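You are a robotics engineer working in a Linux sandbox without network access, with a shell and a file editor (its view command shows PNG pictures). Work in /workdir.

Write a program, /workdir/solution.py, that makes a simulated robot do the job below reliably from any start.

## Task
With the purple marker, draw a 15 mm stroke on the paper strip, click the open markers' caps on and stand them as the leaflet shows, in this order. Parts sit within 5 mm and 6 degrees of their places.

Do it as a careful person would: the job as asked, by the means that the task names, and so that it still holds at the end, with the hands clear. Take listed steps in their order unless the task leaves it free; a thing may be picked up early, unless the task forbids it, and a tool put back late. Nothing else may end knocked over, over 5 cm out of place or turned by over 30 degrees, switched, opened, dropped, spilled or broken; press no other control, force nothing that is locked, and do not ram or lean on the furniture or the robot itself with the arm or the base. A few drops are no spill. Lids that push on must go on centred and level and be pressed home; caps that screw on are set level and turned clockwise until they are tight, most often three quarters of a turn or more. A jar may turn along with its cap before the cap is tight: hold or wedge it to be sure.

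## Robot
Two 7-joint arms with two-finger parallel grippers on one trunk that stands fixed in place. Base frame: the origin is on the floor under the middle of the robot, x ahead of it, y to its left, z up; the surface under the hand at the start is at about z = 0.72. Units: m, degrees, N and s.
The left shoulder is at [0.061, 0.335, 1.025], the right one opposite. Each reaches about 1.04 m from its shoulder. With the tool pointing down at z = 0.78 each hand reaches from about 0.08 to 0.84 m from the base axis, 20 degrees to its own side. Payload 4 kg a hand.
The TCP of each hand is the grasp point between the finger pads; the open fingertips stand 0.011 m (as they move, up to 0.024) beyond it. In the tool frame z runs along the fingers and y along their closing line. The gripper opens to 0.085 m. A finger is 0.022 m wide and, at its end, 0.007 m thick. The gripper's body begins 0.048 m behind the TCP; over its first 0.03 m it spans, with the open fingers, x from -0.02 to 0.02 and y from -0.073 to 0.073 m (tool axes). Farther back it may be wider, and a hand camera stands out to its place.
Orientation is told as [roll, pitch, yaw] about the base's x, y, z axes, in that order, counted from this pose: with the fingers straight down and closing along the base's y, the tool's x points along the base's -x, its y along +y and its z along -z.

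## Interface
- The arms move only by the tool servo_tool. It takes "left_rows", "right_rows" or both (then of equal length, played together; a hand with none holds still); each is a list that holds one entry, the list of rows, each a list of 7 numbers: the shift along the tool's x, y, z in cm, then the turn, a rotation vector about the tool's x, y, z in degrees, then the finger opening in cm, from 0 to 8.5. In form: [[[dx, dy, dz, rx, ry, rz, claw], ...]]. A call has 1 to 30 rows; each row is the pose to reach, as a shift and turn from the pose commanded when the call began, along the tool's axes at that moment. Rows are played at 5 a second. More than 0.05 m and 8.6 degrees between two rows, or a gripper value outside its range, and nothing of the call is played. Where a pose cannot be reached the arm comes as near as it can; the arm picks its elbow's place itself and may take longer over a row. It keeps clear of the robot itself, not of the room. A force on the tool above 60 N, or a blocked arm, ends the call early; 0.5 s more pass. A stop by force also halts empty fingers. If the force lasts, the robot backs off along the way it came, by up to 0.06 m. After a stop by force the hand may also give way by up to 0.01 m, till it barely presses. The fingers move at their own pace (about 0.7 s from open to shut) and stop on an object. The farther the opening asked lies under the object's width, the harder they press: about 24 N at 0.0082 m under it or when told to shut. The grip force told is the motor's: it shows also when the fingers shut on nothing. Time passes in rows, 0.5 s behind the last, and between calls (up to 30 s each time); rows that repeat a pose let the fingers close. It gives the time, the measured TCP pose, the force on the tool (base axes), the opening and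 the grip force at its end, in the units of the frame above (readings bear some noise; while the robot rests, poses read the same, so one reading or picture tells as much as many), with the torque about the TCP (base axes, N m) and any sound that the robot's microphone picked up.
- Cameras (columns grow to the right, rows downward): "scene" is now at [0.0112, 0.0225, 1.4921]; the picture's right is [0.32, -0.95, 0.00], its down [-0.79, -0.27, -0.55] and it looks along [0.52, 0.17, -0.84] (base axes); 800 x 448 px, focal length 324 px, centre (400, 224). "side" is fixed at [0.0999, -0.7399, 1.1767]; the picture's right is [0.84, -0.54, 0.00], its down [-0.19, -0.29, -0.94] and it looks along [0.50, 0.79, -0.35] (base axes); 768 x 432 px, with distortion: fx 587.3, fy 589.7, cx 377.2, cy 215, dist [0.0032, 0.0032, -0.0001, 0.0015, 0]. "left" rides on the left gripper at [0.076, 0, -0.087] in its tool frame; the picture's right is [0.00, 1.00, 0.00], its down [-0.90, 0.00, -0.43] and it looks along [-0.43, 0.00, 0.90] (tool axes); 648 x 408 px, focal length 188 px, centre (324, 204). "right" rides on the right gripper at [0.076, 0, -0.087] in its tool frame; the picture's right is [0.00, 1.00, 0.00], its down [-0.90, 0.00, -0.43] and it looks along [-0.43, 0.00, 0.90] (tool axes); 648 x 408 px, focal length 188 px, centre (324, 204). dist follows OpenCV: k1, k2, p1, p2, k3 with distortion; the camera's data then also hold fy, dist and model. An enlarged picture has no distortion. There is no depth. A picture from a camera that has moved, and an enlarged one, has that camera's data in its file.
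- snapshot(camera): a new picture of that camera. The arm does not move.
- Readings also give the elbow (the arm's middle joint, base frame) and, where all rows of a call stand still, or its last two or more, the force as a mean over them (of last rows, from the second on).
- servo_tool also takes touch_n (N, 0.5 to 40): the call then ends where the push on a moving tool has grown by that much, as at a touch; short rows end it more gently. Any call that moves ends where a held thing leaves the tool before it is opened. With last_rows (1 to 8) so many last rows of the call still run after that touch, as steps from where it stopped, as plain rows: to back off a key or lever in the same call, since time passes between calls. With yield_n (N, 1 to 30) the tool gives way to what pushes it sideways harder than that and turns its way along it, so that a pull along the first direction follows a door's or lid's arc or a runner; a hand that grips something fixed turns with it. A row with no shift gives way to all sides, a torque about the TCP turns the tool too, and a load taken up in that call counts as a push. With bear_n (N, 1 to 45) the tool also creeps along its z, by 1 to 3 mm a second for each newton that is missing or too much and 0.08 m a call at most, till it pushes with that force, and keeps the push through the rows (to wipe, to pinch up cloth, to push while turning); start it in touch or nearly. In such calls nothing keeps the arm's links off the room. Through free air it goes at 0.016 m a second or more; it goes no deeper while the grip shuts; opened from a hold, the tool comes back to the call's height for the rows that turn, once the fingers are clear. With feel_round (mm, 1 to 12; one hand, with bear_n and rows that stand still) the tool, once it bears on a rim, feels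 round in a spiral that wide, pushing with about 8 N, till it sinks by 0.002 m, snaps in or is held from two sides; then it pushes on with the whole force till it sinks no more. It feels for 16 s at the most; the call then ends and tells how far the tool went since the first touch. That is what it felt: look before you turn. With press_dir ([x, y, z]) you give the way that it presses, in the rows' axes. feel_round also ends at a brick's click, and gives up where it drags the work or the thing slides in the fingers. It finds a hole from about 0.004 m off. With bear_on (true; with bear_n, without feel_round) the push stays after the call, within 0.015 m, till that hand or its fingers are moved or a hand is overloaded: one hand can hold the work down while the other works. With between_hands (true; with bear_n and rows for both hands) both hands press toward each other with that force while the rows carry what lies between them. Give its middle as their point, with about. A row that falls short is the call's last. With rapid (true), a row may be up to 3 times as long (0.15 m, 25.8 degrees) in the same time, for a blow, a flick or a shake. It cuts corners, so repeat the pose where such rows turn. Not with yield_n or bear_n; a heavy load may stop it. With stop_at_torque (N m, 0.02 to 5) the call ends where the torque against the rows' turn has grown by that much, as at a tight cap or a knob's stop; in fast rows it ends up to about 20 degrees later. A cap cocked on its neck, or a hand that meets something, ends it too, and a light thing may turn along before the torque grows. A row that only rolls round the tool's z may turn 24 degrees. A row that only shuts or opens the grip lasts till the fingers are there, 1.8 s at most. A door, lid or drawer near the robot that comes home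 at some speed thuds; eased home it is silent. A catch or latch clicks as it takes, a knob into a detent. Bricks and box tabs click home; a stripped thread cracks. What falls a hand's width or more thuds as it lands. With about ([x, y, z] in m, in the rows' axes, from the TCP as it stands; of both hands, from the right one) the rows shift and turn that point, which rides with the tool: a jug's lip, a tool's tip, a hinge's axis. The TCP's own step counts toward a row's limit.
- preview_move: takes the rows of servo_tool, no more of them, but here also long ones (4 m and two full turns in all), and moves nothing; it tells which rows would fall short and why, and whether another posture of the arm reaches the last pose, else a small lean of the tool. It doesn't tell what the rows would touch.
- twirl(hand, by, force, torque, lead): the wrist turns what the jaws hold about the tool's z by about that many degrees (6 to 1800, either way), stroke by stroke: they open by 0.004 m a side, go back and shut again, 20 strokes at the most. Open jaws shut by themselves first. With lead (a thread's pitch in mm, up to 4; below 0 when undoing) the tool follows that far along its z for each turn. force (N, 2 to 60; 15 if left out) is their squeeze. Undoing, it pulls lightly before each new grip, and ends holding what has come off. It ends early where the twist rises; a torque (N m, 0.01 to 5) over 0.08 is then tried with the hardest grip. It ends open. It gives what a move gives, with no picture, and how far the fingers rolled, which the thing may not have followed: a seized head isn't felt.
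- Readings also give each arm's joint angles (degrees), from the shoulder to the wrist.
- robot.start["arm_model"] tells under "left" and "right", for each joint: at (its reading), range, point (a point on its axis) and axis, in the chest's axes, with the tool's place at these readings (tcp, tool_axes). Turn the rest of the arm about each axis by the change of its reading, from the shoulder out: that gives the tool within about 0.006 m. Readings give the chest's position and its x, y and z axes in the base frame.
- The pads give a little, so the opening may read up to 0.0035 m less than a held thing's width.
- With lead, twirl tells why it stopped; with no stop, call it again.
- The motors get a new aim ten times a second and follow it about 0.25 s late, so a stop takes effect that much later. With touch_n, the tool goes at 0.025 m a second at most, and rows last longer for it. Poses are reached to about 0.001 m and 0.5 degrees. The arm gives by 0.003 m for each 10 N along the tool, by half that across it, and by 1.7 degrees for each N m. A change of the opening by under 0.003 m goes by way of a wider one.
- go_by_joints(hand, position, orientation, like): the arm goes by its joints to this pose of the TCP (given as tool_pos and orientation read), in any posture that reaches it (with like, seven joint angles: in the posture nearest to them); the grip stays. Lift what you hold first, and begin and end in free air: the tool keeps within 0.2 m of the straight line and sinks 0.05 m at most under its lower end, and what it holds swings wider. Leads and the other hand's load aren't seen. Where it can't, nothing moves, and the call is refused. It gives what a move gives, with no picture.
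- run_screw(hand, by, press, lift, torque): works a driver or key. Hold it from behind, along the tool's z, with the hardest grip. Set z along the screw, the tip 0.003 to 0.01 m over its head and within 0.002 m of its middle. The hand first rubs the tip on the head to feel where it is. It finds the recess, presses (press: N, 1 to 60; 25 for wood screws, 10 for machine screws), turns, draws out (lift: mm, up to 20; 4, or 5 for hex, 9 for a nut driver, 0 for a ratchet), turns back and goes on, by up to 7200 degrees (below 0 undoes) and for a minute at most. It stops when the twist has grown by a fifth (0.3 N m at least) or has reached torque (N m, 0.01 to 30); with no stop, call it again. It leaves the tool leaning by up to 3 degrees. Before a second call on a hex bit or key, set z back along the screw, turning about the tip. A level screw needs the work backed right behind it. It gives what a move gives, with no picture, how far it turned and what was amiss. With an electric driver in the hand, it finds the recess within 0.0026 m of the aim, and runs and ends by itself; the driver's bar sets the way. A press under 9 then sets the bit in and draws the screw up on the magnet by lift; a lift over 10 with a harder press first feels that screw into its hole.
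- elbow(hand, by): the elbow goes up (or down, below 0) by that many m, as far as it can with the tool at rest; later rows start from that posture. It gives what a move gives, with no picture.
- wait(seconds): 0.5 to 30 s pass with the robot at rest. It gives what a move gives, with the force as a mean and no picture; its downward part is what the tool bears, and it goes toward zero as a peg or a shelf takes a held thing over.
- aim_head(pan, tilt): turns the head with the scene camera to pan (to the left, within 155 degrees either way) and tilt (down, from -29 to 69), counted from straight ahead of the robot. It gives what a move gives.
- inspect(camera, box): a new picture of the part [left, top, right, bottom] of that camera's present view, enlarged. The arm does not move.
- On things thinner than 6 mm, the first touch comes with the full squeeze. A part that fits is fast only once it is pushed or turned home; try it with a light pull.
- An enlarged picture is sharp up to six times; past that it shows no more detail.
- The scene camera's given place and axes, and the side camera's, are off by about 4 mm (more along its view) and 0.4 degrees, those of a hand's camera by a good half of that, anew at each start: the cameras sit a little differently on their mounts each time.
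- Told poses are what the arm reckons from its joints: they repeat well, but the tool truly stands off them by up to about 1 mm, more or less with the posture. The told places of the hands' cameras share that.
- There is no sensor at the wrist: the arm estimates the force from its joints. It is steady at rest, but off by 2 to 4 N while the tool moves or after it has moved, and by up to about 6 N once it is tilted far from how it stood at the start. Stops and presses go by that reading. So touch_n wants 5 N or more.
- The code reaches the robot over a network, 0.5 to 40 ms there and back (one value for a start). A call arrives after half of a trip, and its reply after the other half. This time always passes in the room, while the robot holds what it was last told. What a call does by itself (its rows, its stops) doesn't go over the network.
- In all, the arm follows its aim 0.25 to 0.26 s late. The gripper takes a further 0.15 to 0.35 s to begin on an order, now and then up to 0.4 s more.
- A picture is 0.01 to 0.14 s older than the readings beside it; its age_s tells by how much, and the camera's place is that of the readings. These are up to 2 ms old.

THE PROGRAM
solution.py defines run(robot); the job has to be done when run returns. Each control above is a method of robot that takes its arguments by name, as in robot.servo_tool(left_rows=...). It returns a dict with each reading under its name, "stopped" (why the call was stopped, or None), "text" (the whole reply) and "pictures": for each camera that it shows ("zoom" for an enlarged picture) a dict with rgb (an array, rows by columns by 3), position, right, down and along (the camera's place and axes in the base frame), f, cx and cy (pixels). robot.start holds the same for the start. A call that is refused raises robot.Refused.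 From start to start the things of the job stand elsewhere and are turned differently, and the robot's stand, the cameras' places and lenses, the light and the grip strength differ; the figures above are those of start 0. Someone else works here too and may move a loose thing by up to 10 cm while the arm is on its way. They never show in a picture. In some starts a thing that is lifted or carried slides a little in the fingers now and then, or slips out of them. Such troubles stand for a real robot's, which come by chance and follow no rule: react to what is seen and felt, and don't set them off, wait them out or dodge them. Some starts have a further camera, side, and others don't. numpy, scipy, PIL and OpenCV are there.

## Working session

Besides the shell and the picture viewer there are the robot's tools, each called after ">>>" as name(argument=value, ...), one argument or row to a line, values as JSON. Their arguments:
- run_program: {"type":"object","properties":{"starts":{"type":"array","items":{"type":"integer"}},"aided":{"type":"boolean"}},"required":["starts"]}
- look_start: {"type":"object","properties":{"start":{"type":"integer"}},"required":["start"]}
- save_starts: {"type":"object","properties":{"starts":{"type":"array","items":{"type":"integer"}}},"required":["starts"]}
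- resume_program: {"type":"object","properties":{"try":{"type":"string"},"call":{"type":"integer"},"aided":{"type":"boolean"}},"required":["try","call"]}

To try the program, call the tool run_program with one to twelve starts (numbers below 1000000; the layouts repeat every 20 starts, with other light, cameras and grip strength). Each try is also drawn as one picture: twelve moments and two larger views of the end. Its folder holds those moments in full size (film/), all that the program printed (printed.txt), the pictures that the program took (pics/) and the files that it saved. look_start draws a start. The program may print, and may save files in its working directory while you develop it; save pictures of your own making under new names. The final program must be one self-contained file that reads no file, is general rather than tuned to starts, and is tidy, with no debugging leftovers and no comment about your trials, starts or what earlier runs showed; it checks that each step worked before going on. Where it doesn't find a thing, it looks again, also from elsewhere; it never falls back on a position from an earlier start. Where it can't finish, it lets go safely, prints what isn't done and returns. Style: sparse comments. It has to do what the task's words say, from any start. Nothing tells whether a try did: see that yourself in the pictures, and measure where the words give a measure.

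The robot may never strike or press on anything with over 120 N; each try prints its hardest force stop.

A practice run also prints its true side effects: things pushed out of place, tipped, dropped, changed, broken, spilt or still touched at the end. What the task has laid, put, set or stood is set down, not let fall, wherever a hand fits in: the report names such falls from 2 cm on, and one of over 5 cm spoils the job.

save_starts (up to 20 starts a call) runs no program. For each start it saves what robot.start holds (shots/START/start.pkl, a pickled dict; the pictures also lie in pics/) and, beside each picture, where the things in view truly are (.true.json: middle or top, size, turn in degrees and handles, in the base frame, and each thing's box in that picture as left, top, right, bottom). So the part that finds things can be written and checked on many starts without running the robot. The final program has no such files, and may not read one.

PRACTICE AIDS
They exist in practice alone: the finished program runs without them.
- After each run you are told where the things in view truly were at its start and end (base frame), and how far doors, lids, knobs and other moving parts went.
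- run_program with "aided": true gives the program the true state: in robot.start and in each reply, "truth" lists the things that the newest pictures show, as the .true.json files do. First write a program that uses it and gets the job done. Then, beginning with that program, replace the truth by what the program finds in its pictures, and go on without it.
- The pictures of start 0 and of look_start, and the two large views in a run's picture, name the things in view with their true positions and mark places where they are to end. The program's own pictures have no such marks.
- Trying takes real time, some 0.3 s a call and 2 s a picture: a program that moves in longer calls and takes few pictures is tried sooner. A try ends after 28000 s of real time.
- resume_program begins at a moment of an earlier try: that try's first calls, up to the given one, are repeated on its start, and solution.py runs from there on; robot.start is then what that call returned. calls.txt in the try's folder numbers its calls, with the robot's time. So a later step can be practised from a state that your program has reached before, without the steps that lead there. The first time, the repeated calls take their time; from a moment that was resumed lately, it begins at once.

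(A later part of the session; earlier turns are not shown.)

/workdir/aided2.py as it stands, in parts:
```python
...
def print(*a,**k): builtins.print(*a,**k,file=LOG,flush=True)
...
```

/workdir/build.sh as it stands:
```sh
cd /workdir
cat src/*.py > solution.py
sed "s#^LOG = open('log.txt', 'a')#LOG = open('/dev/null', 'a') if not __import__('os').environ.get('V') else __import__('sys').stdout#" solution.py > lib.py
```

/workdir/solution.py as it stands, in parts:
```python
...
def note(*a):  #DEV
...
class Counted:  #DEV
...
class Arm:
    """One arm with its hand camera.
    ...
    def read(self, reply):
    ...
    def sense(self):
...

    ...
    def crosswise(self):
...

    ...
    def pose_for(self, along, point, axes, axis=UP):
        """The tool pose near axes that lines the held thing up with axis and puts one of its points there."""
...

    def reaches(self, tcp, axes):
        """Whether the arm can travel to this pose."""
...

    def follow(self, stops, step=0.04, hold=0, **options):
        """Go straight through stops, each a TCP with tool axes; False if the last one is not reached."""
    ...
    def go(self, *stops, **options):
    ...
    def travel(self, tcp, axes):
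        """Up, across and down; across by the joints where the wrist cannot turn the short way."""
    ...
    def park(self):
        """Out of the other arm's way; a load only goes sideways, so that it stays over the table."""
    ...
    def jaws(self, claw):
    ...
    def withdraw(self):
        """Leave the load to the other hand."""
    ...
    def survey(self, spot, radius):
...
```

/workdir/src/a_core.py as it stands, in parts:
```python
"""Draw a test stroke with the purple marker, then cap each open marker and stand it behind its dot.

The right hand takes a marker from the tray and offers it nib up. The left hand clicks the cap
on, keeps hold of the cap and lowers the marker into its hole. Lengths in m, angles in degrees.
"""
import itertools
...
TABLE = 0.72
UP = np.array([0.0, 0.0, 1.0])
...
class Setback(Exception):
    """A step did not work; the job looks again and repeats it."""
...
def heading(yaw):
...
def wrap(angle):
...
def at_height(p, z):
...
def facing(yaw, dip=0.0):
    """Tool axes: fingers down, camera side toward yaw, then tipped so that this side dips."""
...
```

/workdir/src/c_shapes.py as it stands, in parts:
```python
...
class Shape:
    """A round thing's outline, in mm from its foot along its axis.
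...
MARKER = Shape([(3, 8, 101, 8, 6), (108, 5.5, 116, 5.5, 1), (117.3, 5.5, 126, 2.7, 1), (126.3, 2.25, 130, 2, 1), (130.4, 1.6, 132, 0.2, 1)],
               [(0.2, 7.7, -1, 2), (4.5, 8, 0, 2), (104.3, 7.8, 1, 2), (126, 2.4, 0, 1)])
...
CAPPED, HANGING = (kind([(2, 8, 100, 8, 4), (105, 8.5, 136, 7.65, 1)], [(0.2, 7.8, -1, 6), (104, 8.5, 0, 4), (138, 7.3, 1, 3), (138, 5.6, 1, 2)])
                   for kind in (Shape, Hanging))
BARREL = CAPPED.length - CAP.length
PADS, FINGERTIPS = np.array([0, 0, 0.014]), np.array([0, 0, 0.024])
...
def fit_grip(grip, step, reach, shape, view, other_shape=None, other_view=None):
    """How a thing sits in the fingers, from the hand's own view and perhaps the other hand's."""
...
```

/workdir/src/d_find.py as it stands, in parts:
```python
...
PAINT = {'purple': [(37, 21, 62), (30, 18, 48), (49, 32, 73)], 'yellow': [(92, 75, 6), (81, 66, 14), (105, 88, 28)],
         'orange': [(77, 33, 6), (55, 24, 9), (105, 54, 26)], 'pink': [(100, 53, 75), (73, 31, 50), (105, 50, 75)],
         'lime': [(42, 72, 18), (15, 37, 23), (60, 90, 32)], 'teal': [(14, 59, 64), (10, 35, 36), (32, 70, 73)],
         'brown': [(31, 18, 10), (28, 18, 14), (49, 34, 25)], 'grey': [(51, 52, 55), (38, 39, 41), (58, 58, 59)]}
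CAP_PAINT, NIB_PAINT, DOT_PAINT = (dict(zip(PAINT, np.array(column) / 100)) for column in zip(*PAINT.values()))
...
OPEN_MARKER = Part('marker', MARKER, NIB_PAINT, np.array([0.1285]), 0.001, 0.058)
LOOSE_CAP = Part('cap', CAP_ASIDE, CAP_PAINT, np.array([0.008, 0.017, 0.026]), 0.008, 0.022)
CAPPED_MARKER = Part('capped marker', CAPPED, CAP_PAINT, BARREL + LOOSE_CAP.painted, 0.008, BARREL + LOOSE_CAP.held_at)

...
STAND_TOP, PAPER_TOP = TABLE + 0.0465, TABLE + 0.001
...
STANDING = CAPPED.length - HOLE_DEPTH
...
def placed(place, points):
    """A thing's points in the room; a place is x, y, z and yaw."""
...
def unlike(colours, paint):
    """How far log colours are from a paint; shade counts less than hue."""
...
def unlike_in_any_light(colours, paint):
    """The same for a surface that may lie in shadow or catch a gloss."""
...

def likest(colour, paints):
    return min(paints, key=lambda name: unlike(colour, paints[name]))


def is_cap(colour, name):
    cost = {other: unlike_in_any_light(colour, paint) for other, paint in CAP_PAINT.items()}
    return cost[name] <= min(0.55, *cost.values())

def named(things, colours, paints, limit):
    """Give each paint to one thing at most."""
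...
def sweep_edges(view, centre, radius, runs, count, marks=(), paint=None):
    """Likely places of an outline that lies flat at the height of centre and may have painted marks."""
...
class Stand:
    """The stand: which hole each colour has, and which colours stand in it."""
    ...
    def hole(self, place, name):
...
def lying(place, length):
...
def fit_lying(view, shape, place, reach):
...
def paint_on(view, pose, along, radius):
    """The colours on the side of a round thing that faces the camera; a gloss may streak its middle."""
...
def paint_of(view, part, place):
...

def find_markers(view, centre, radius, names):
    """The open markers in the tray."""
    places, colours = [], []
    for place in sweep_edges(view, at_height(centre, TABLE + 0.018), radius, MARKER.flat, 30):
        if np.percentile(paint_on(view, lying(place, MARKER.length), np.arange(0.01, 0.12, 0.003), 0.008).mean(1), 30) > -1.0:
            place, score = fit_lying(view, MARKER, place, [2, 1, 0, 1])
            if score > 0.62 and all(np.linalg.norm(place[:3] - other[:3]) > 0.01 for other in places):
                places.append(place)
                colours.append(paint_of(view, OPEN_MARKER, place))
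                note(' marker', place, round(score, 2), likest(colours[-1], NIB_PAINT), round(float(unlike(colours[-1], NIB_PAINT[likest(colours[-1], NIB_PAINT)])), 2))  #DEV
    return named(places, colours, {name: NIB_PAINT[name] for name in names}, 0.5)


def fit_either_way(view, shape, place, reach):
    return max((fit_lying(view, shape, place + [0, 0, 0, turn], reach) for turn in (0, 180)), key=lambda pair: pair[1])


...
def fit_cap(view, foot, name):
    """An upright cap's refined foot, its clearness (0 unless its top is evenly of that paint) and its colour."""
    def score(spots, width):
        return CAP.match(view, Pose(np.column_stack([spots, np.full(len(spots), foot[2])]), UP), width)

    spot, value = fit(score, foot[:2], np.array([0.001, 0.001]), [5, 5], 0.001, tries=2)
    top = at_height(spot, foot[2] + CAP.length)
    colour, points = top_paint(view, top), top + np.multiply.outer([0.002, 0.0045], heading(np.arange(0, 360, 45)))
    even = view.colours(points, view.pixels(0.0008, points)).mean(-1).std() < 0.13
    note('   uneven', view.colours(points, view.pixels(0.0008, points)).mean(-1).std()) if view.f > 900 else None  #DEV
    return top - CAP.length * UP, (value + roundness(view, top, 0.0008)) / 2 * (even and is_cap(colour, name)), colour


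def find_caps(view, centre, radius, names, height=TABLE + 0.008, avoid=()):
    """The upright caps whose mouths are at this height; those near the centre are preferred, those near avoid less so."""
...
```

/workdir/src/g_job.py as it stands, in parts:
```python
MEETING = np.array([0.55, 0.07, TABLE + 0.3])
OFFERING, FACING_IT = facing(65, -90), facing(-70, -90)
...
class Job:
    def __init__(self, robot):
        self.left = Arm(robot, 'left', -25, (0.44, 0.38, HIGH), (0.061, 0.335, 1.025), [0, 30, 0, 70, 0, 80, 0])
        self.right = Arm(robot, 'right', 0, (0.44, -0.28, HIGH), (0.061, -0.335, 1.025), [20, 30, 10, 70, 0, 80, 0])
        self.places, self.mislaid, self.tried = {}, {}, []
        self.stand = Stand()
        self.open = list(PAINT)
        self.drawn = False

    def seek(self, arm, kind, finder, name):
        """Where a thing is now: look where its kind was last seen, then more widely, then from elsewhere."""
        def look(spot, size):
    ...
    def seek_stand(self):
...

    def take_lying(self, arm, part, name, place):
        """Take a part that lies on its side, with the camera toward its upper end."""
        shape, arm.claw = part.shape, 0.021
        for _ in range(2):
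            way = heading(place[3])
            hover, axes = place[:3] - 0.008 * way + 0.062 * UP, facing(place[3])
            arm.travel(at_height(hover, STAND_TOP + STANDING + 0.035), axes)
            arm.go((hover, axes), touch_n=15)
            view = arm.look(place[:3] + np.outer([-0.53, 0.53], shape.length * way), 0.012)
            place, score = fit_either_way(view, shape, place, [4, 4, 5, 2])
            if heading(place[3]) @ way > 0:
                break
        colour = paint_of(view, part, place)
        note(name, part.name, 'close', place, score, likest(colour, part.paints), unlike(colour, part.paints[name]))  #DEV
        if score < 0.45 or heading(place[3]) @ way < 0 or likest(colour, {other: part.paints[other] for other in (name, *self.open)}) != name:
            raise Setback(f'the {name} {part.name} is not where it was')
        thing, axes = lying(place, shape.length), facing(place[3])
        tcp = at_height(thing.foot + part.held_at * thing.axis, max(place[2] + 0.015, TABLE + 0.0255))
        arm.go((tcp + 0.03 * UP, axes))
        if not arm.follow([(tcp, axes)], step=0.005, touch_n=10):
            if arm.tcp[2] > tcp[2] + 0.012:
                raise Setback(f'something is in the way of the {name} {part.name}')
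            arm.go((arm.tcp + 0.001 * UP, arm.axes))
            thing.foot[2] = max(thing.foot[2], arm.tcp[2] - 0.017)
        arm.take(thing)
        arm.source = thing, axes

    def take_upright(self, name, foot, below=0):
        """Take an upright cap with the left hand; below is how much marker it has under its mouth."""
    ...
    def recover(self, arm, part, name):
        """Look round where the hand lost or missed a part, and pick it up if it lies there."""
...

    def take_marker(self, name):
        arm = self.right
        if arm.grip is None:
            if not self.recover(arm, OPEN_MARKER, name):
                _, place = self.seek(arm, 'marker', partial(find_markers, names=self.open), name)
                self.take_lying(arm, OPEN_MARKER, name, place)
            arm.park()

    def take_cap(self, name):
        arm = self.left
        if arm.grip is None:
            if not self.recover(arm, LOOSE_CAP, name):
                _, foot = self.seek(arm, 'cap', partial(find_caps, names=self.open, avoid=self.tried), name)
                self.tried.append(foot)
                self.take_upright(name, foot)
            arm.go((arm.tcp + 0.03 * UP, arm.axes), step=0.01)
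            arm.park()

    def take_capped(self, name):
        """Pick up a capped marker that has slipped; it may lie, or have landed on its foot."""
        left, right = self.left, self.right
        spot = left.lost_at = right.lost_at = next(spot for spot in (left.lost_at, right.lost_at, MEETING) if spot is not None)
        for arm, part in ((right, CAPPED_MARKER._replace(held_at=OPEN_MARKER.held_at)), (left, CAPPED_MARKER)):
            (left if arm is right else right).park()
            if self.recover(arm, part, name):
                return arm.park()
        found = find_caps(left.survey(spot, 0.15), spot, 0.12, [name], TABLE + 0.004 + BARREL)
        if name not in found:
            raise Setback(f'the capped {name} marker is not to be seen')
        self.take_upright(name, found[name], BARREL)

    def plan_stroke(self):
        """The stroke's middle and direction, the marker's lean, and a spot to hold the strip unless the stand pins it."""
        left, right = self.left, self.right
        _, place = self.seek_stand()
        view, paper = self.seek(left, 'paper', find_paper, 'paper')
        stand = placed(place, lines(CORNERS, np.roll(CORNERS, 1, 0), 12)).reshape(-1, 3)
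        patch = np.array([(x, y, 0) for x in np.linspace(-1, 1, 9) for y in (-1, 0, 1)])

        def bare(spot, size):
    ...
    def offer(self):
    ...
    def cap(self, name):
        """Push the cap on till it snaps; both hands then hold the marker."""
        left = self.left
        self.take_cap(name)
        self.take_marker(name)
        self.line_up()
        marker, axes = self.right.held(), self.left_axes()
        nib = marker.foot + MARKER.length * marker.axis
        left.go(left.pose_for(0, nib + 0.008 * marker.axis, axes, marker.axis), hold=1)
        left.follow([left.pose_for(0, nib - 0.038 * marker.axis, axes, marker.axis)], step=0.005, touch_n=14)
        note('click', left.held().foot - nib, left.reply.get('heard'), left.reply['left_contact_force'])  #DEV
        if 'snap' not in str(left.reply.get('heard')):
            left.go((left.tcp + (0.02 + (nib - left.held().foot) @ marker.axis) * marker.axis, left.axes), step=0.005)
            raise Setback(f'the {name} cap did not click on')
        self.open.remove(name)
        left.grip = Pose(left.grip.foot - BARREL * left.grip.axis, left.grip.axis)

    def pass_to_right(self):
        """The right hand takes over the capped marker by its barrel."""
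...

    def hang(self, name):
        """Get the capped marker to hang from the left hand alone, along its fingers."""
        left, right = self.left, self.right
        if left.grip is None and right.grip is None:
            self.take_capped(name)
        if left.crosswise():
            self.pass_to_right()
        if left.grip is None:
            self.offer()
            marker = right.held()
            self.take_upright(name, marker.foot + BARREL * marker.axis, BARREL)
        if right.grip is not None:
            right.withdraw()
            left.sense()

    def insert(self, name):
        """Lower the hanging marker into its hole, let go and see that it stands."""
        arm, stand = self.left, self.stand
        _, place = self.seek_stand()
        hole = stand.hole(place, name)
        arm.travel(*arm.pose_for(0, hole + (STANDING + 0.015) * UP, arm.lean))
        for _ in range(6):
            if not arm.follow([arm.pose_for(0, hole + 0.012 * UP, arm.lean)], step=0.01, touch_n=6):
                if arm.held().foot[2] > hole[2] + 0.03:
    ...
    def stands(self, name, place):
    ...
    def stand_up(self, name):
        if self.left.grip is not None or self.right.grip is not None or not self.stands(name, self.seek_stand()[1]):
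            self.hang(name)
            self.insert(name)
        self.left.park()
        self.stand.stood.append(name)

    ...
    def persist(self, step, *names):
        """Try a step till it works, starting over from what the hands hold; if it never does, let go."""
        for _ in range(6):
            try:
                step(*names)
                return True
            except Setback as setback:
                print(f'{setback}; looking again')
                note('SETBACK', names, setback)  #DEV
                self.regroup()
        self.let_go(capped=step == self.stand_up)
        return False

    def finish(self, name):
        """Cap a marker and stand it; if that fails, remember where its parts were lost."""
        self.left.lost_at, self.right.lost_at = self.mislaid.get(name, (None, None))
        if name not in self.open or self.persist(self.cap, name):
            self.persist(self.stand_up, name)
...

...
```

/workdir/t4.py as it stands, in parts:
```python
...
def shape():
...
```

View /workdir/tmp/a.png

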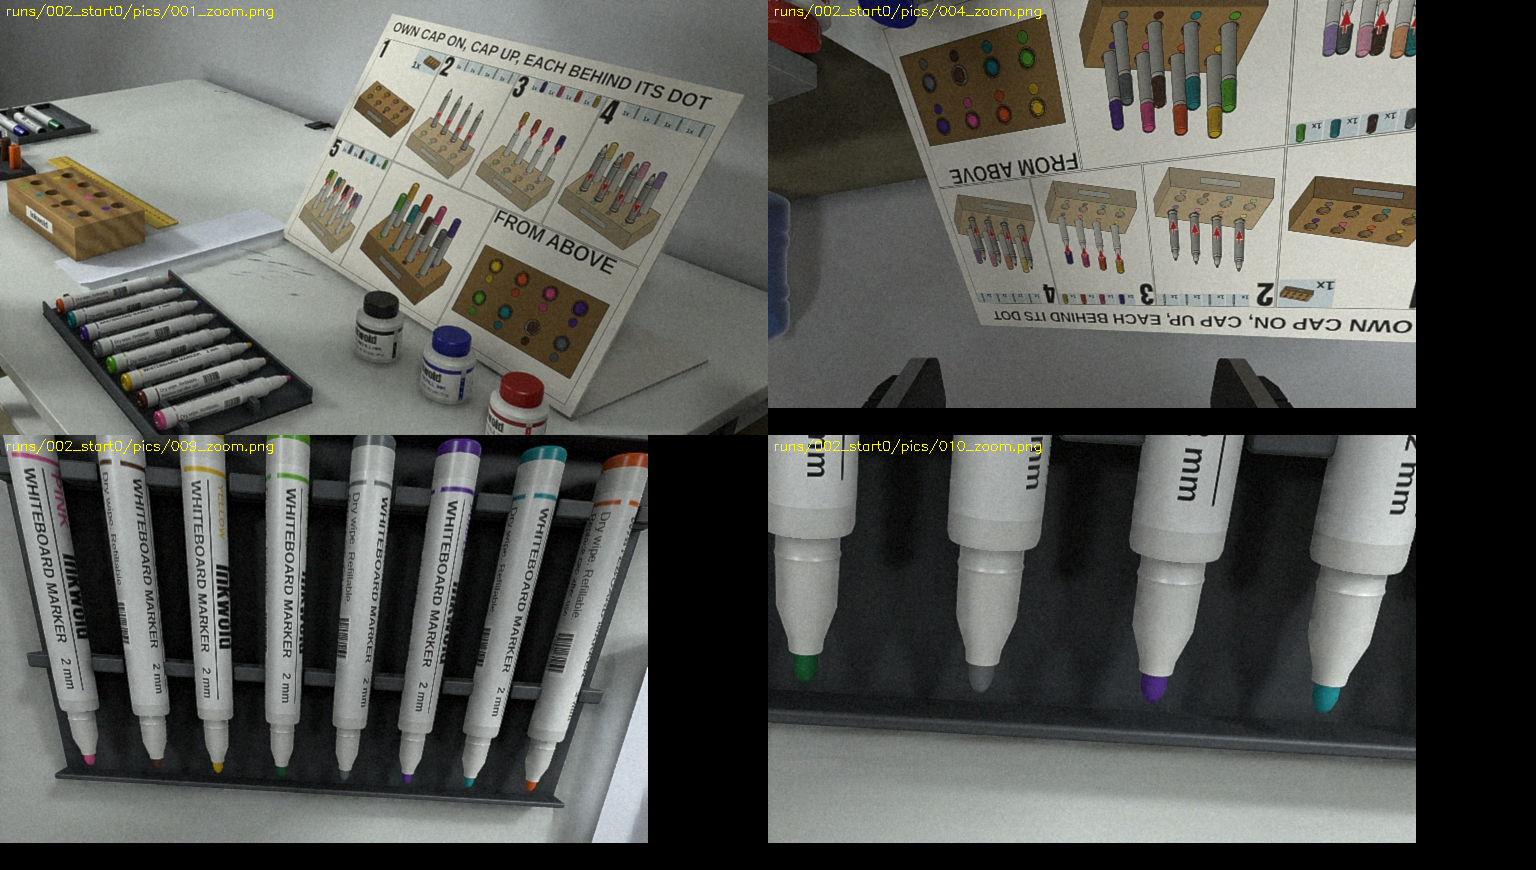

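```bash
cd /workdir; nproc; python3 - <<'E'
import re
def sub(path, old, new, count=1):
    s=open(path).read(); assert s.count(old)>=1, (path, old); open(path,'w').write(s.replace(old,new) if count==0 else s.replace(old,new,count))

sub('src/a_core.py','''"""Draw a test stroke with the purple marker, then cap each open marker and stand it behind its dot.

The right hand takes a marker from the tray and offers it nib up. The left hand clicks the cap
on, keeps hold of the cap and lowers the marker into its hole. Lengths in m, angles in degrees.
"""''','''"""Draw a stroke with the purple marker, cap all open markers, then stand each behind its dot.

The right hand takes a marker from the tray and offers it nib up; the left hand clicks the cap on
and the marker goes back to its slot. When all are capped, the right hand offers them again and the
left hand lowers each into its hole. Lengths in m, angles in degrees.
"""''')

sub('src/c_shapes.py','''BARREL = CAPPED.length''','''CAPPED_TOP = Shape([(105, 8.5, 136, 7.65, 2)], [(104, 8.5, -1, 4), (138, 7.3, 1, 4), (138, 5.6, 1, 3)])
BARREL = CAPPED.length''')

p='src/d_find.py'
sub(p,"0.008, BARREL + LOOSE_CAP.held_at)","0.008, OPEN_MARKER.held_at)")
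sub(p,'''def likest(colour, paints):
    return min(paints, key=lambda name: unlike(colour, paints[name]))


def is_cap(colour, name):
    cost = {other: unlike_in_any_light(colour, paint) for other, paint in CAP_PAINT.items()}
''','''def likest(colour, paints):  #DEV
    return min(paints, key=lambda name: unlike(colour, paints[name]))  #DEV
def is_painted(colour, paints, name):
    cost = {other: unlike_in_any_light(colour, paint) for other, paint in paints.items()}
''')
sub(p,"(even and is_cap(colour, name))","(even and is_painted(colour, CAP_PAINT, name))")
s=open(p).read()
a=s.index('def find_markers'); b=s.index('def fit_either_way')
s=s[:a]+'''def find_markers(view, centre, radius, part, names):
    """The markers of one kind, open or capped, in the tray."""
    places, colours = [], []
    for place in sweep_edges(view, at_height(centre, TABLE + 0.018), radius, part.shape.flat, 30) if names else []:
        if np.percentile(paint_on(view, lying(place, part.shape.length), np.arange(0.01, 0.12 if part is OPEN_MARKER else 0.1, 0.003), 0.008).mean(1), 30) > -1.0:
            place, score = fit_lying(view, part.shape, place, [2, 1, 0, 1])
            if score > (0.62 if part is OPEN_MARKER else 0.5) and all(np.linalg.norm(place[:3] - other[:3]) > 0.01 for other in places):
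                places.append(place)
                colours.append(paint_of(view, part, place))
                note(' ', part.name, place, round(score, 2), likest(colours[-1], part.paints), round(float(unlike(colours[-1], part.paints[likest(colours[-1], part.paints)])), 2))  #DEV
    return named(places, colours, {name: part.paints[name] for name in names}, 0.5)


class Tray:
    """The tray: each marker's slot, and which markers are still open."""

    def __init__(self):
        self.slots, self.open = {}, list(PAINT)

    def find(self, view, centre, radius, held=None):
        """The markers that lie in it and the slot of the one that is held, which moves along with them."""
        capped = [name for name in PAINT if name not in (held, *self.open)]
        seen = {**find_markers(view, centre, radius, OPEN_MARKER, self.open), **find_markers(view, centre, radius, CAPPED_MARKER, capped)}
        pairs = [(self.slots[name], place) for name, place in seen.items() if name in self.slots]
        if len(pairs) >= 3:
            before, now = np.swapaxes(pairs, 0, 1)
            move = np.array([0, 0, 0, np.median(wrap(now[:, 3] - before[:, 3]))])
            move[:2] = np.median(now[:, :3] - placed(move, before[:, :3]), 0)[:2]
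            moved = {name: np.append(placed(move, slot[:3]), slot[3] + move[3]) for name, slot in self.slots.items()}
            note('tray', len(pairs), move[3], moved[held] - self.slots[held] if held in moved else '')  #DEV
            self.slots = moved
            if held in self.slots:
                seen[held] = self.slots[held]
        self.slots.update(seen)
        return seen


'''+s[b:]
open(p,'w').write(s)

p='src/g_job.py'
sub(p,'''        self.stand = Stand()
        self.open = list(PAINT)
''','''        self.stand, self.tray = Stand(), Tray()
''')
s=open(p).read()
a=s.index('    def take_lying'); b=s.index('        thing, axes = lying(place, shape.length)')
s=s[:a]+'''    def examine(self, arm, part, name, place):
        """Where exactly a part lies under the hand."""
        view = arm.look(place[:3] + np.outer([-0.53, 0.53], part.shape.length * heading(place[3])), 0.012)
        note(name, part.name, 'examine', place)  #DEV
        place, score = fit_either_way(view, part.shape, place, [4, 4, 5, 2])
        colour = paint_of(view, part, place)
        note(name, part.name, 'close', place, score, likest(colour, part.paints), unlike(colour, part.paints[name]))  #DEV
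        if score < 0.45 or not is_painted(colour, part.paints, name):
            raise Setback(f'the {name} {part.name} is not where it was')
        return place

    def take_lying(self, arm, part, name, place):
        """Take a part that lies on its side, with the camera toward its upper end; gives the place where it lay."""
        arm.claw = 0.021
        for _ in range(2):
            way = heading(place[3])
            hover, axes = place[:3] - 0.008 * way + 0.062 * UP, facing(place[3])
            arm.travel(at_height(hover, STAND_TOP + STANDING + 0.035), axes)
            arm.go((hover, axes), touch_n=15)
            place = self.examine(arm, part, name, place)
            if heading(place[3]) @ way > 0:
                break
        else:
            raise Setback(f'it is not clear which way the {name} {part.name} lies')
'''+s[b:]
s=s.replace("        thing, axes = lying(place, shape.length), facing(place[3])","        thing, axes = lying(place, part.shape.length), facing(place[3])")
s=s.replace("        arm.source = thing, axes\n","        arm.source = thing, axes\n        return place\n")
a=s.index('    def take_marker'); b=s.index('    def take_cap(')
s=s[:a]+'''    def take_from_tray(self, part, name):
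        _, place = self.seek(self.right, 'marker', self.tray.find, name)
        self.tray.slots[name] = self.take_lying(self.right, part, name, place)

    def take_marker(self, name):
        if self.right.grip is None:
            if not self.recover(self.right, OPEN_MARKER, name):
                self.take_from_tray(OPEN_MARKER, name)
            self.right.park()

'''+s[b:]
s=s.replace("names=self.open,","names=self.tray.open,")
a=s.index('    def take_capped'); b=s.index('    def plan_stroke')
s=s[:a]+'''    def take_capped(self, name):
        """Get a capped marker into a hand; one that has slipped may lie on either side, or have landed on its foot."""
        left, right = self.left, self.right
        if left.grip is not None or right.grip is not None:
            return
        spot = left.lost_at = right.lost_at = right.lost_at if left.lost_at is None else left.lost_at
        if spot is not None:
            for arm, part in ((right, CAPPED_MARKER), (left, CAPPED_MARKER._replace(held_at=BARREL + LOOSE_CAP.held_at))):
                (left if arm is right else right).park()
                if self.recover(arm, part, name):
                    return arm.park()
            if left.reaches(spot, left.lean):
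                found = find_caps(left.survey(spot, 0.15), spot, 0.12, [name], TABLE + 0.004 + BARREL)
                if name in found:
                    return self.take_upright(name, found[name], BARREL)
            left.park()
        self.take_from_tray(CAPPED_MARKER, name)
        right.park()

'''+s[b:]
s=s.replace("self.open.remove(name)","self.tray.open.remove(name)")
a=s.index('    def hang('); b=s.index('    def insert')
s=s[:a]+'''    def lay_down(self, name):
        """Lay the capped marker back in its slot, let go and see that it lies there."""
        arm = self.right
        self.take_capped(name)
        if self.left.grip is not None:
            self.pass_to_right()
        _, slot = self.seek(arm, 'marker', partial(self.tray.find, held=name), name)
        way = heading(slot[3])

        def over(height):
            return arm.pose_for(CAPPED.length / 2, slot[:3] + height * UP, facing(slot[3]), way)

        arm.travel(*over(0.06))
        arm.go(over(0.025), step=0.01, touch_n=8)
        view = arm.look(slot[:3] + 0.025 * UP + np.outer([-0.08, 0.08], way), 0.012)
        note(name, 'before laying', slot, arm.grip, *fit_grip(arm.grip, [0.002, 0.0015, 0.0004, 1.5], [6, 2, 0, 6], CAPPED, view))  #DEV
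        arm.go(over(0.018), hold=1, touch_n=10)
        arm.follow([over(-0.002)], step=0.003, touch_n=6)
        note(name, 'laid', arm.tcp - over(0)[0], arm.reply['right_contact_force'])  #DEV
        if arm.tcp[2] > over(0.004)[0][2]:
            raise Setback(f'the {name} marker does not go into its slot')
        arm.jaws(0.021)
        self.left.lost_at, arm.lost_at = None, slot[:3]
        arm.go((arm.tcp + 0.047 * UP, facing(slot[3])), step=0.015)
        self.examine(arm, CAPPED_MARKER, name, slot)
        arm.lost_at = None
        arm.park()

    def pass_to_left(self, name):
        """The left hand takes over the capped marker by its cap."""
        left, right = self.left, self.right
        self.offer()
        left.claw = 0.028
        left.travel(MEETING + 0.05 * UP - left.lean @ PADS, left.lean)
        above = left.look([MEETING + 0.01 * UP, MEETING - 0.04 * UP], 0.025)
        beside = right.look([MEETING + 0.02 * UP, MEETING - 0.13 * UP], 0.012)
        note(name, 'before passing', right.grip)  #DEV
        right.grip, _ = fit_grip(right.grip, [0.002, 0.0015, 0.0004, 1.5], [6, 3, 0, 9], CAPPED, beside, CAPPED_TOP, above)
        note(name, 'pass', right.grip, _)  #DEV
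        right.go(right.pose_for(MARKER.length, MEETING, OFFERING))
        self.take_upright(name, MEETING - (MARKER.length - BARREL) * UP, BARREL)

    def hang(self, name):
        """Get the capped marker to hang from the left hand alone, along its fingers."""
        left, right = self.left, self.right
        self.take_capped(name)
        if left.crosswise():
            self.pass_to_right()
        if left.grip is None:
            self.pass_to_left(name)
        if right.grip is not None:
            right.withdraw()
            left.sense()

'''+s[b:]
s=s.replace('''        if self.left.grip is not None or self.right.grip is not None or not self.stands(name, self.seek_stand()[1]):
            self.hang(name)
            self.insert(name)
        self.left.park()
''','''        left, right = self.left, self.right
        released = left.grip is None and right.grip is None and left.lost_at is not None
        if not (released and self.stands(name, self.seek_stand()[1])):
            self.hang(name)
            self.insert(name)
        left.park()
''')
s=s.replace("capped=step == self.stand_up","capped=step in (self.lay_down, self.stand_up)")
a=s.index('    def finish(')
s=s[:a]+'''    def attend(self, name, *steps):
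        """Take a marker through some steps, and remember where its parts were lost if one fails."""
        self.left.lost_at, self.right.lost_at = self.mislaid.get(name, (None, None))
        all(self.persist(step, name) for step in steps)
        self.mislaid[name] = self.left.lost_at, self.right.lost_at

    def undone(self):
        return (['draw the stroke'] * (not self.drawn) + [f'cap the {name} marker' for name in self.tray.open]
                + [f'stand the {name} marker' for name in PAINT if name not in self.stand.stood])


def run(robot):
    robot = Counted(robot)  #DEV
    job = Job(robot)
    if all(job.persist(step) for step in (job.left.prepare, job.right.prepare, job.read_dots, job.draw)):
        # A second round finds more room among the parts that are left.
        for _ in range(2):
            for name in list(job.tray.open):
                job.attend(name, job.cap, job.lay_down)
        for _ in range(2):
            waiting = [name for name in PAINT if name not in job.tray.open + job.stand.stood]
            for name in waiting:
                job.attend(name, job.stand_up)
            if waiting:
                job.persist(job.review)
    print('Not done: ' + ', '.join(job.undone()) if job.undone() else 'All done.')
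'''
open(p,'w').write(s)
E
grep -n "self\.open\|is_cap" src/*.py; sh build.sh; python3 -c "import lib"
cat > blind.py <<'E'


# ---- dev only: data collection; falls back on remembered slots ----
_find = Tray.find
def find(self, view, centre, radius, held=None):
    old = dict(self.slots)
    note('SURVEY', held, self.open, np.array(centre[:3]), radius, {k: np.round(v, 4).tolist() for k, v in old.items()})
    seen = _find(self, view, centre, radius, held)
    if len(old) == 8:
        note('AGREE', {k: (np.round((v - old[k]) * [1000, 1000, 1000, 1], 1).tolist()) for k, v in seen.items()}, 'missing', [k for k in PAINT if k not in seen])
        self.slots = old
        return dict(old)
    return seen
Tray.find = find
E
cat src/*.py blind.py > solution.py
```

```text
2
src/d_find.py:211:        self.slots, self.open = {}, list(PAINT)
src/d_find.py:215:        capped = [name for name in PAINT if name not in (held, *self.open)]
src/d_find.py:216:        seen = {**find_markers(view, centre, radius, OPEN_MARKER, self.open), **find_markers(view, centre, radius, CAPPED_MARKER, capped)}
```

```bash
cd /workdir; cat >> blind.py <<'E'
import pickle
TRUTH = {}
_look = Arm.look
class Spy:
    def __init__(s, r): s.r, s.start, s.Refused = r, r.start, r.Refused
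    def __getattr__(s, k):
        def call(**kw):
            r = getattr(s.r, k)(**kw)
            if k == 'inspect':
                TRUTH[len(TRUTH)] = r.get('truth'); pickle.dump(TRUTH, open('truth.pkl', 'wb'))
            return r
        return call
_run = run
def run(robot): _run(Spy(robot))
E
cat src/*.py blind.py > solution.py; python3 -c "
import ast; ast.parse(open('solution.py').read())"
```

```text
(no output)
```

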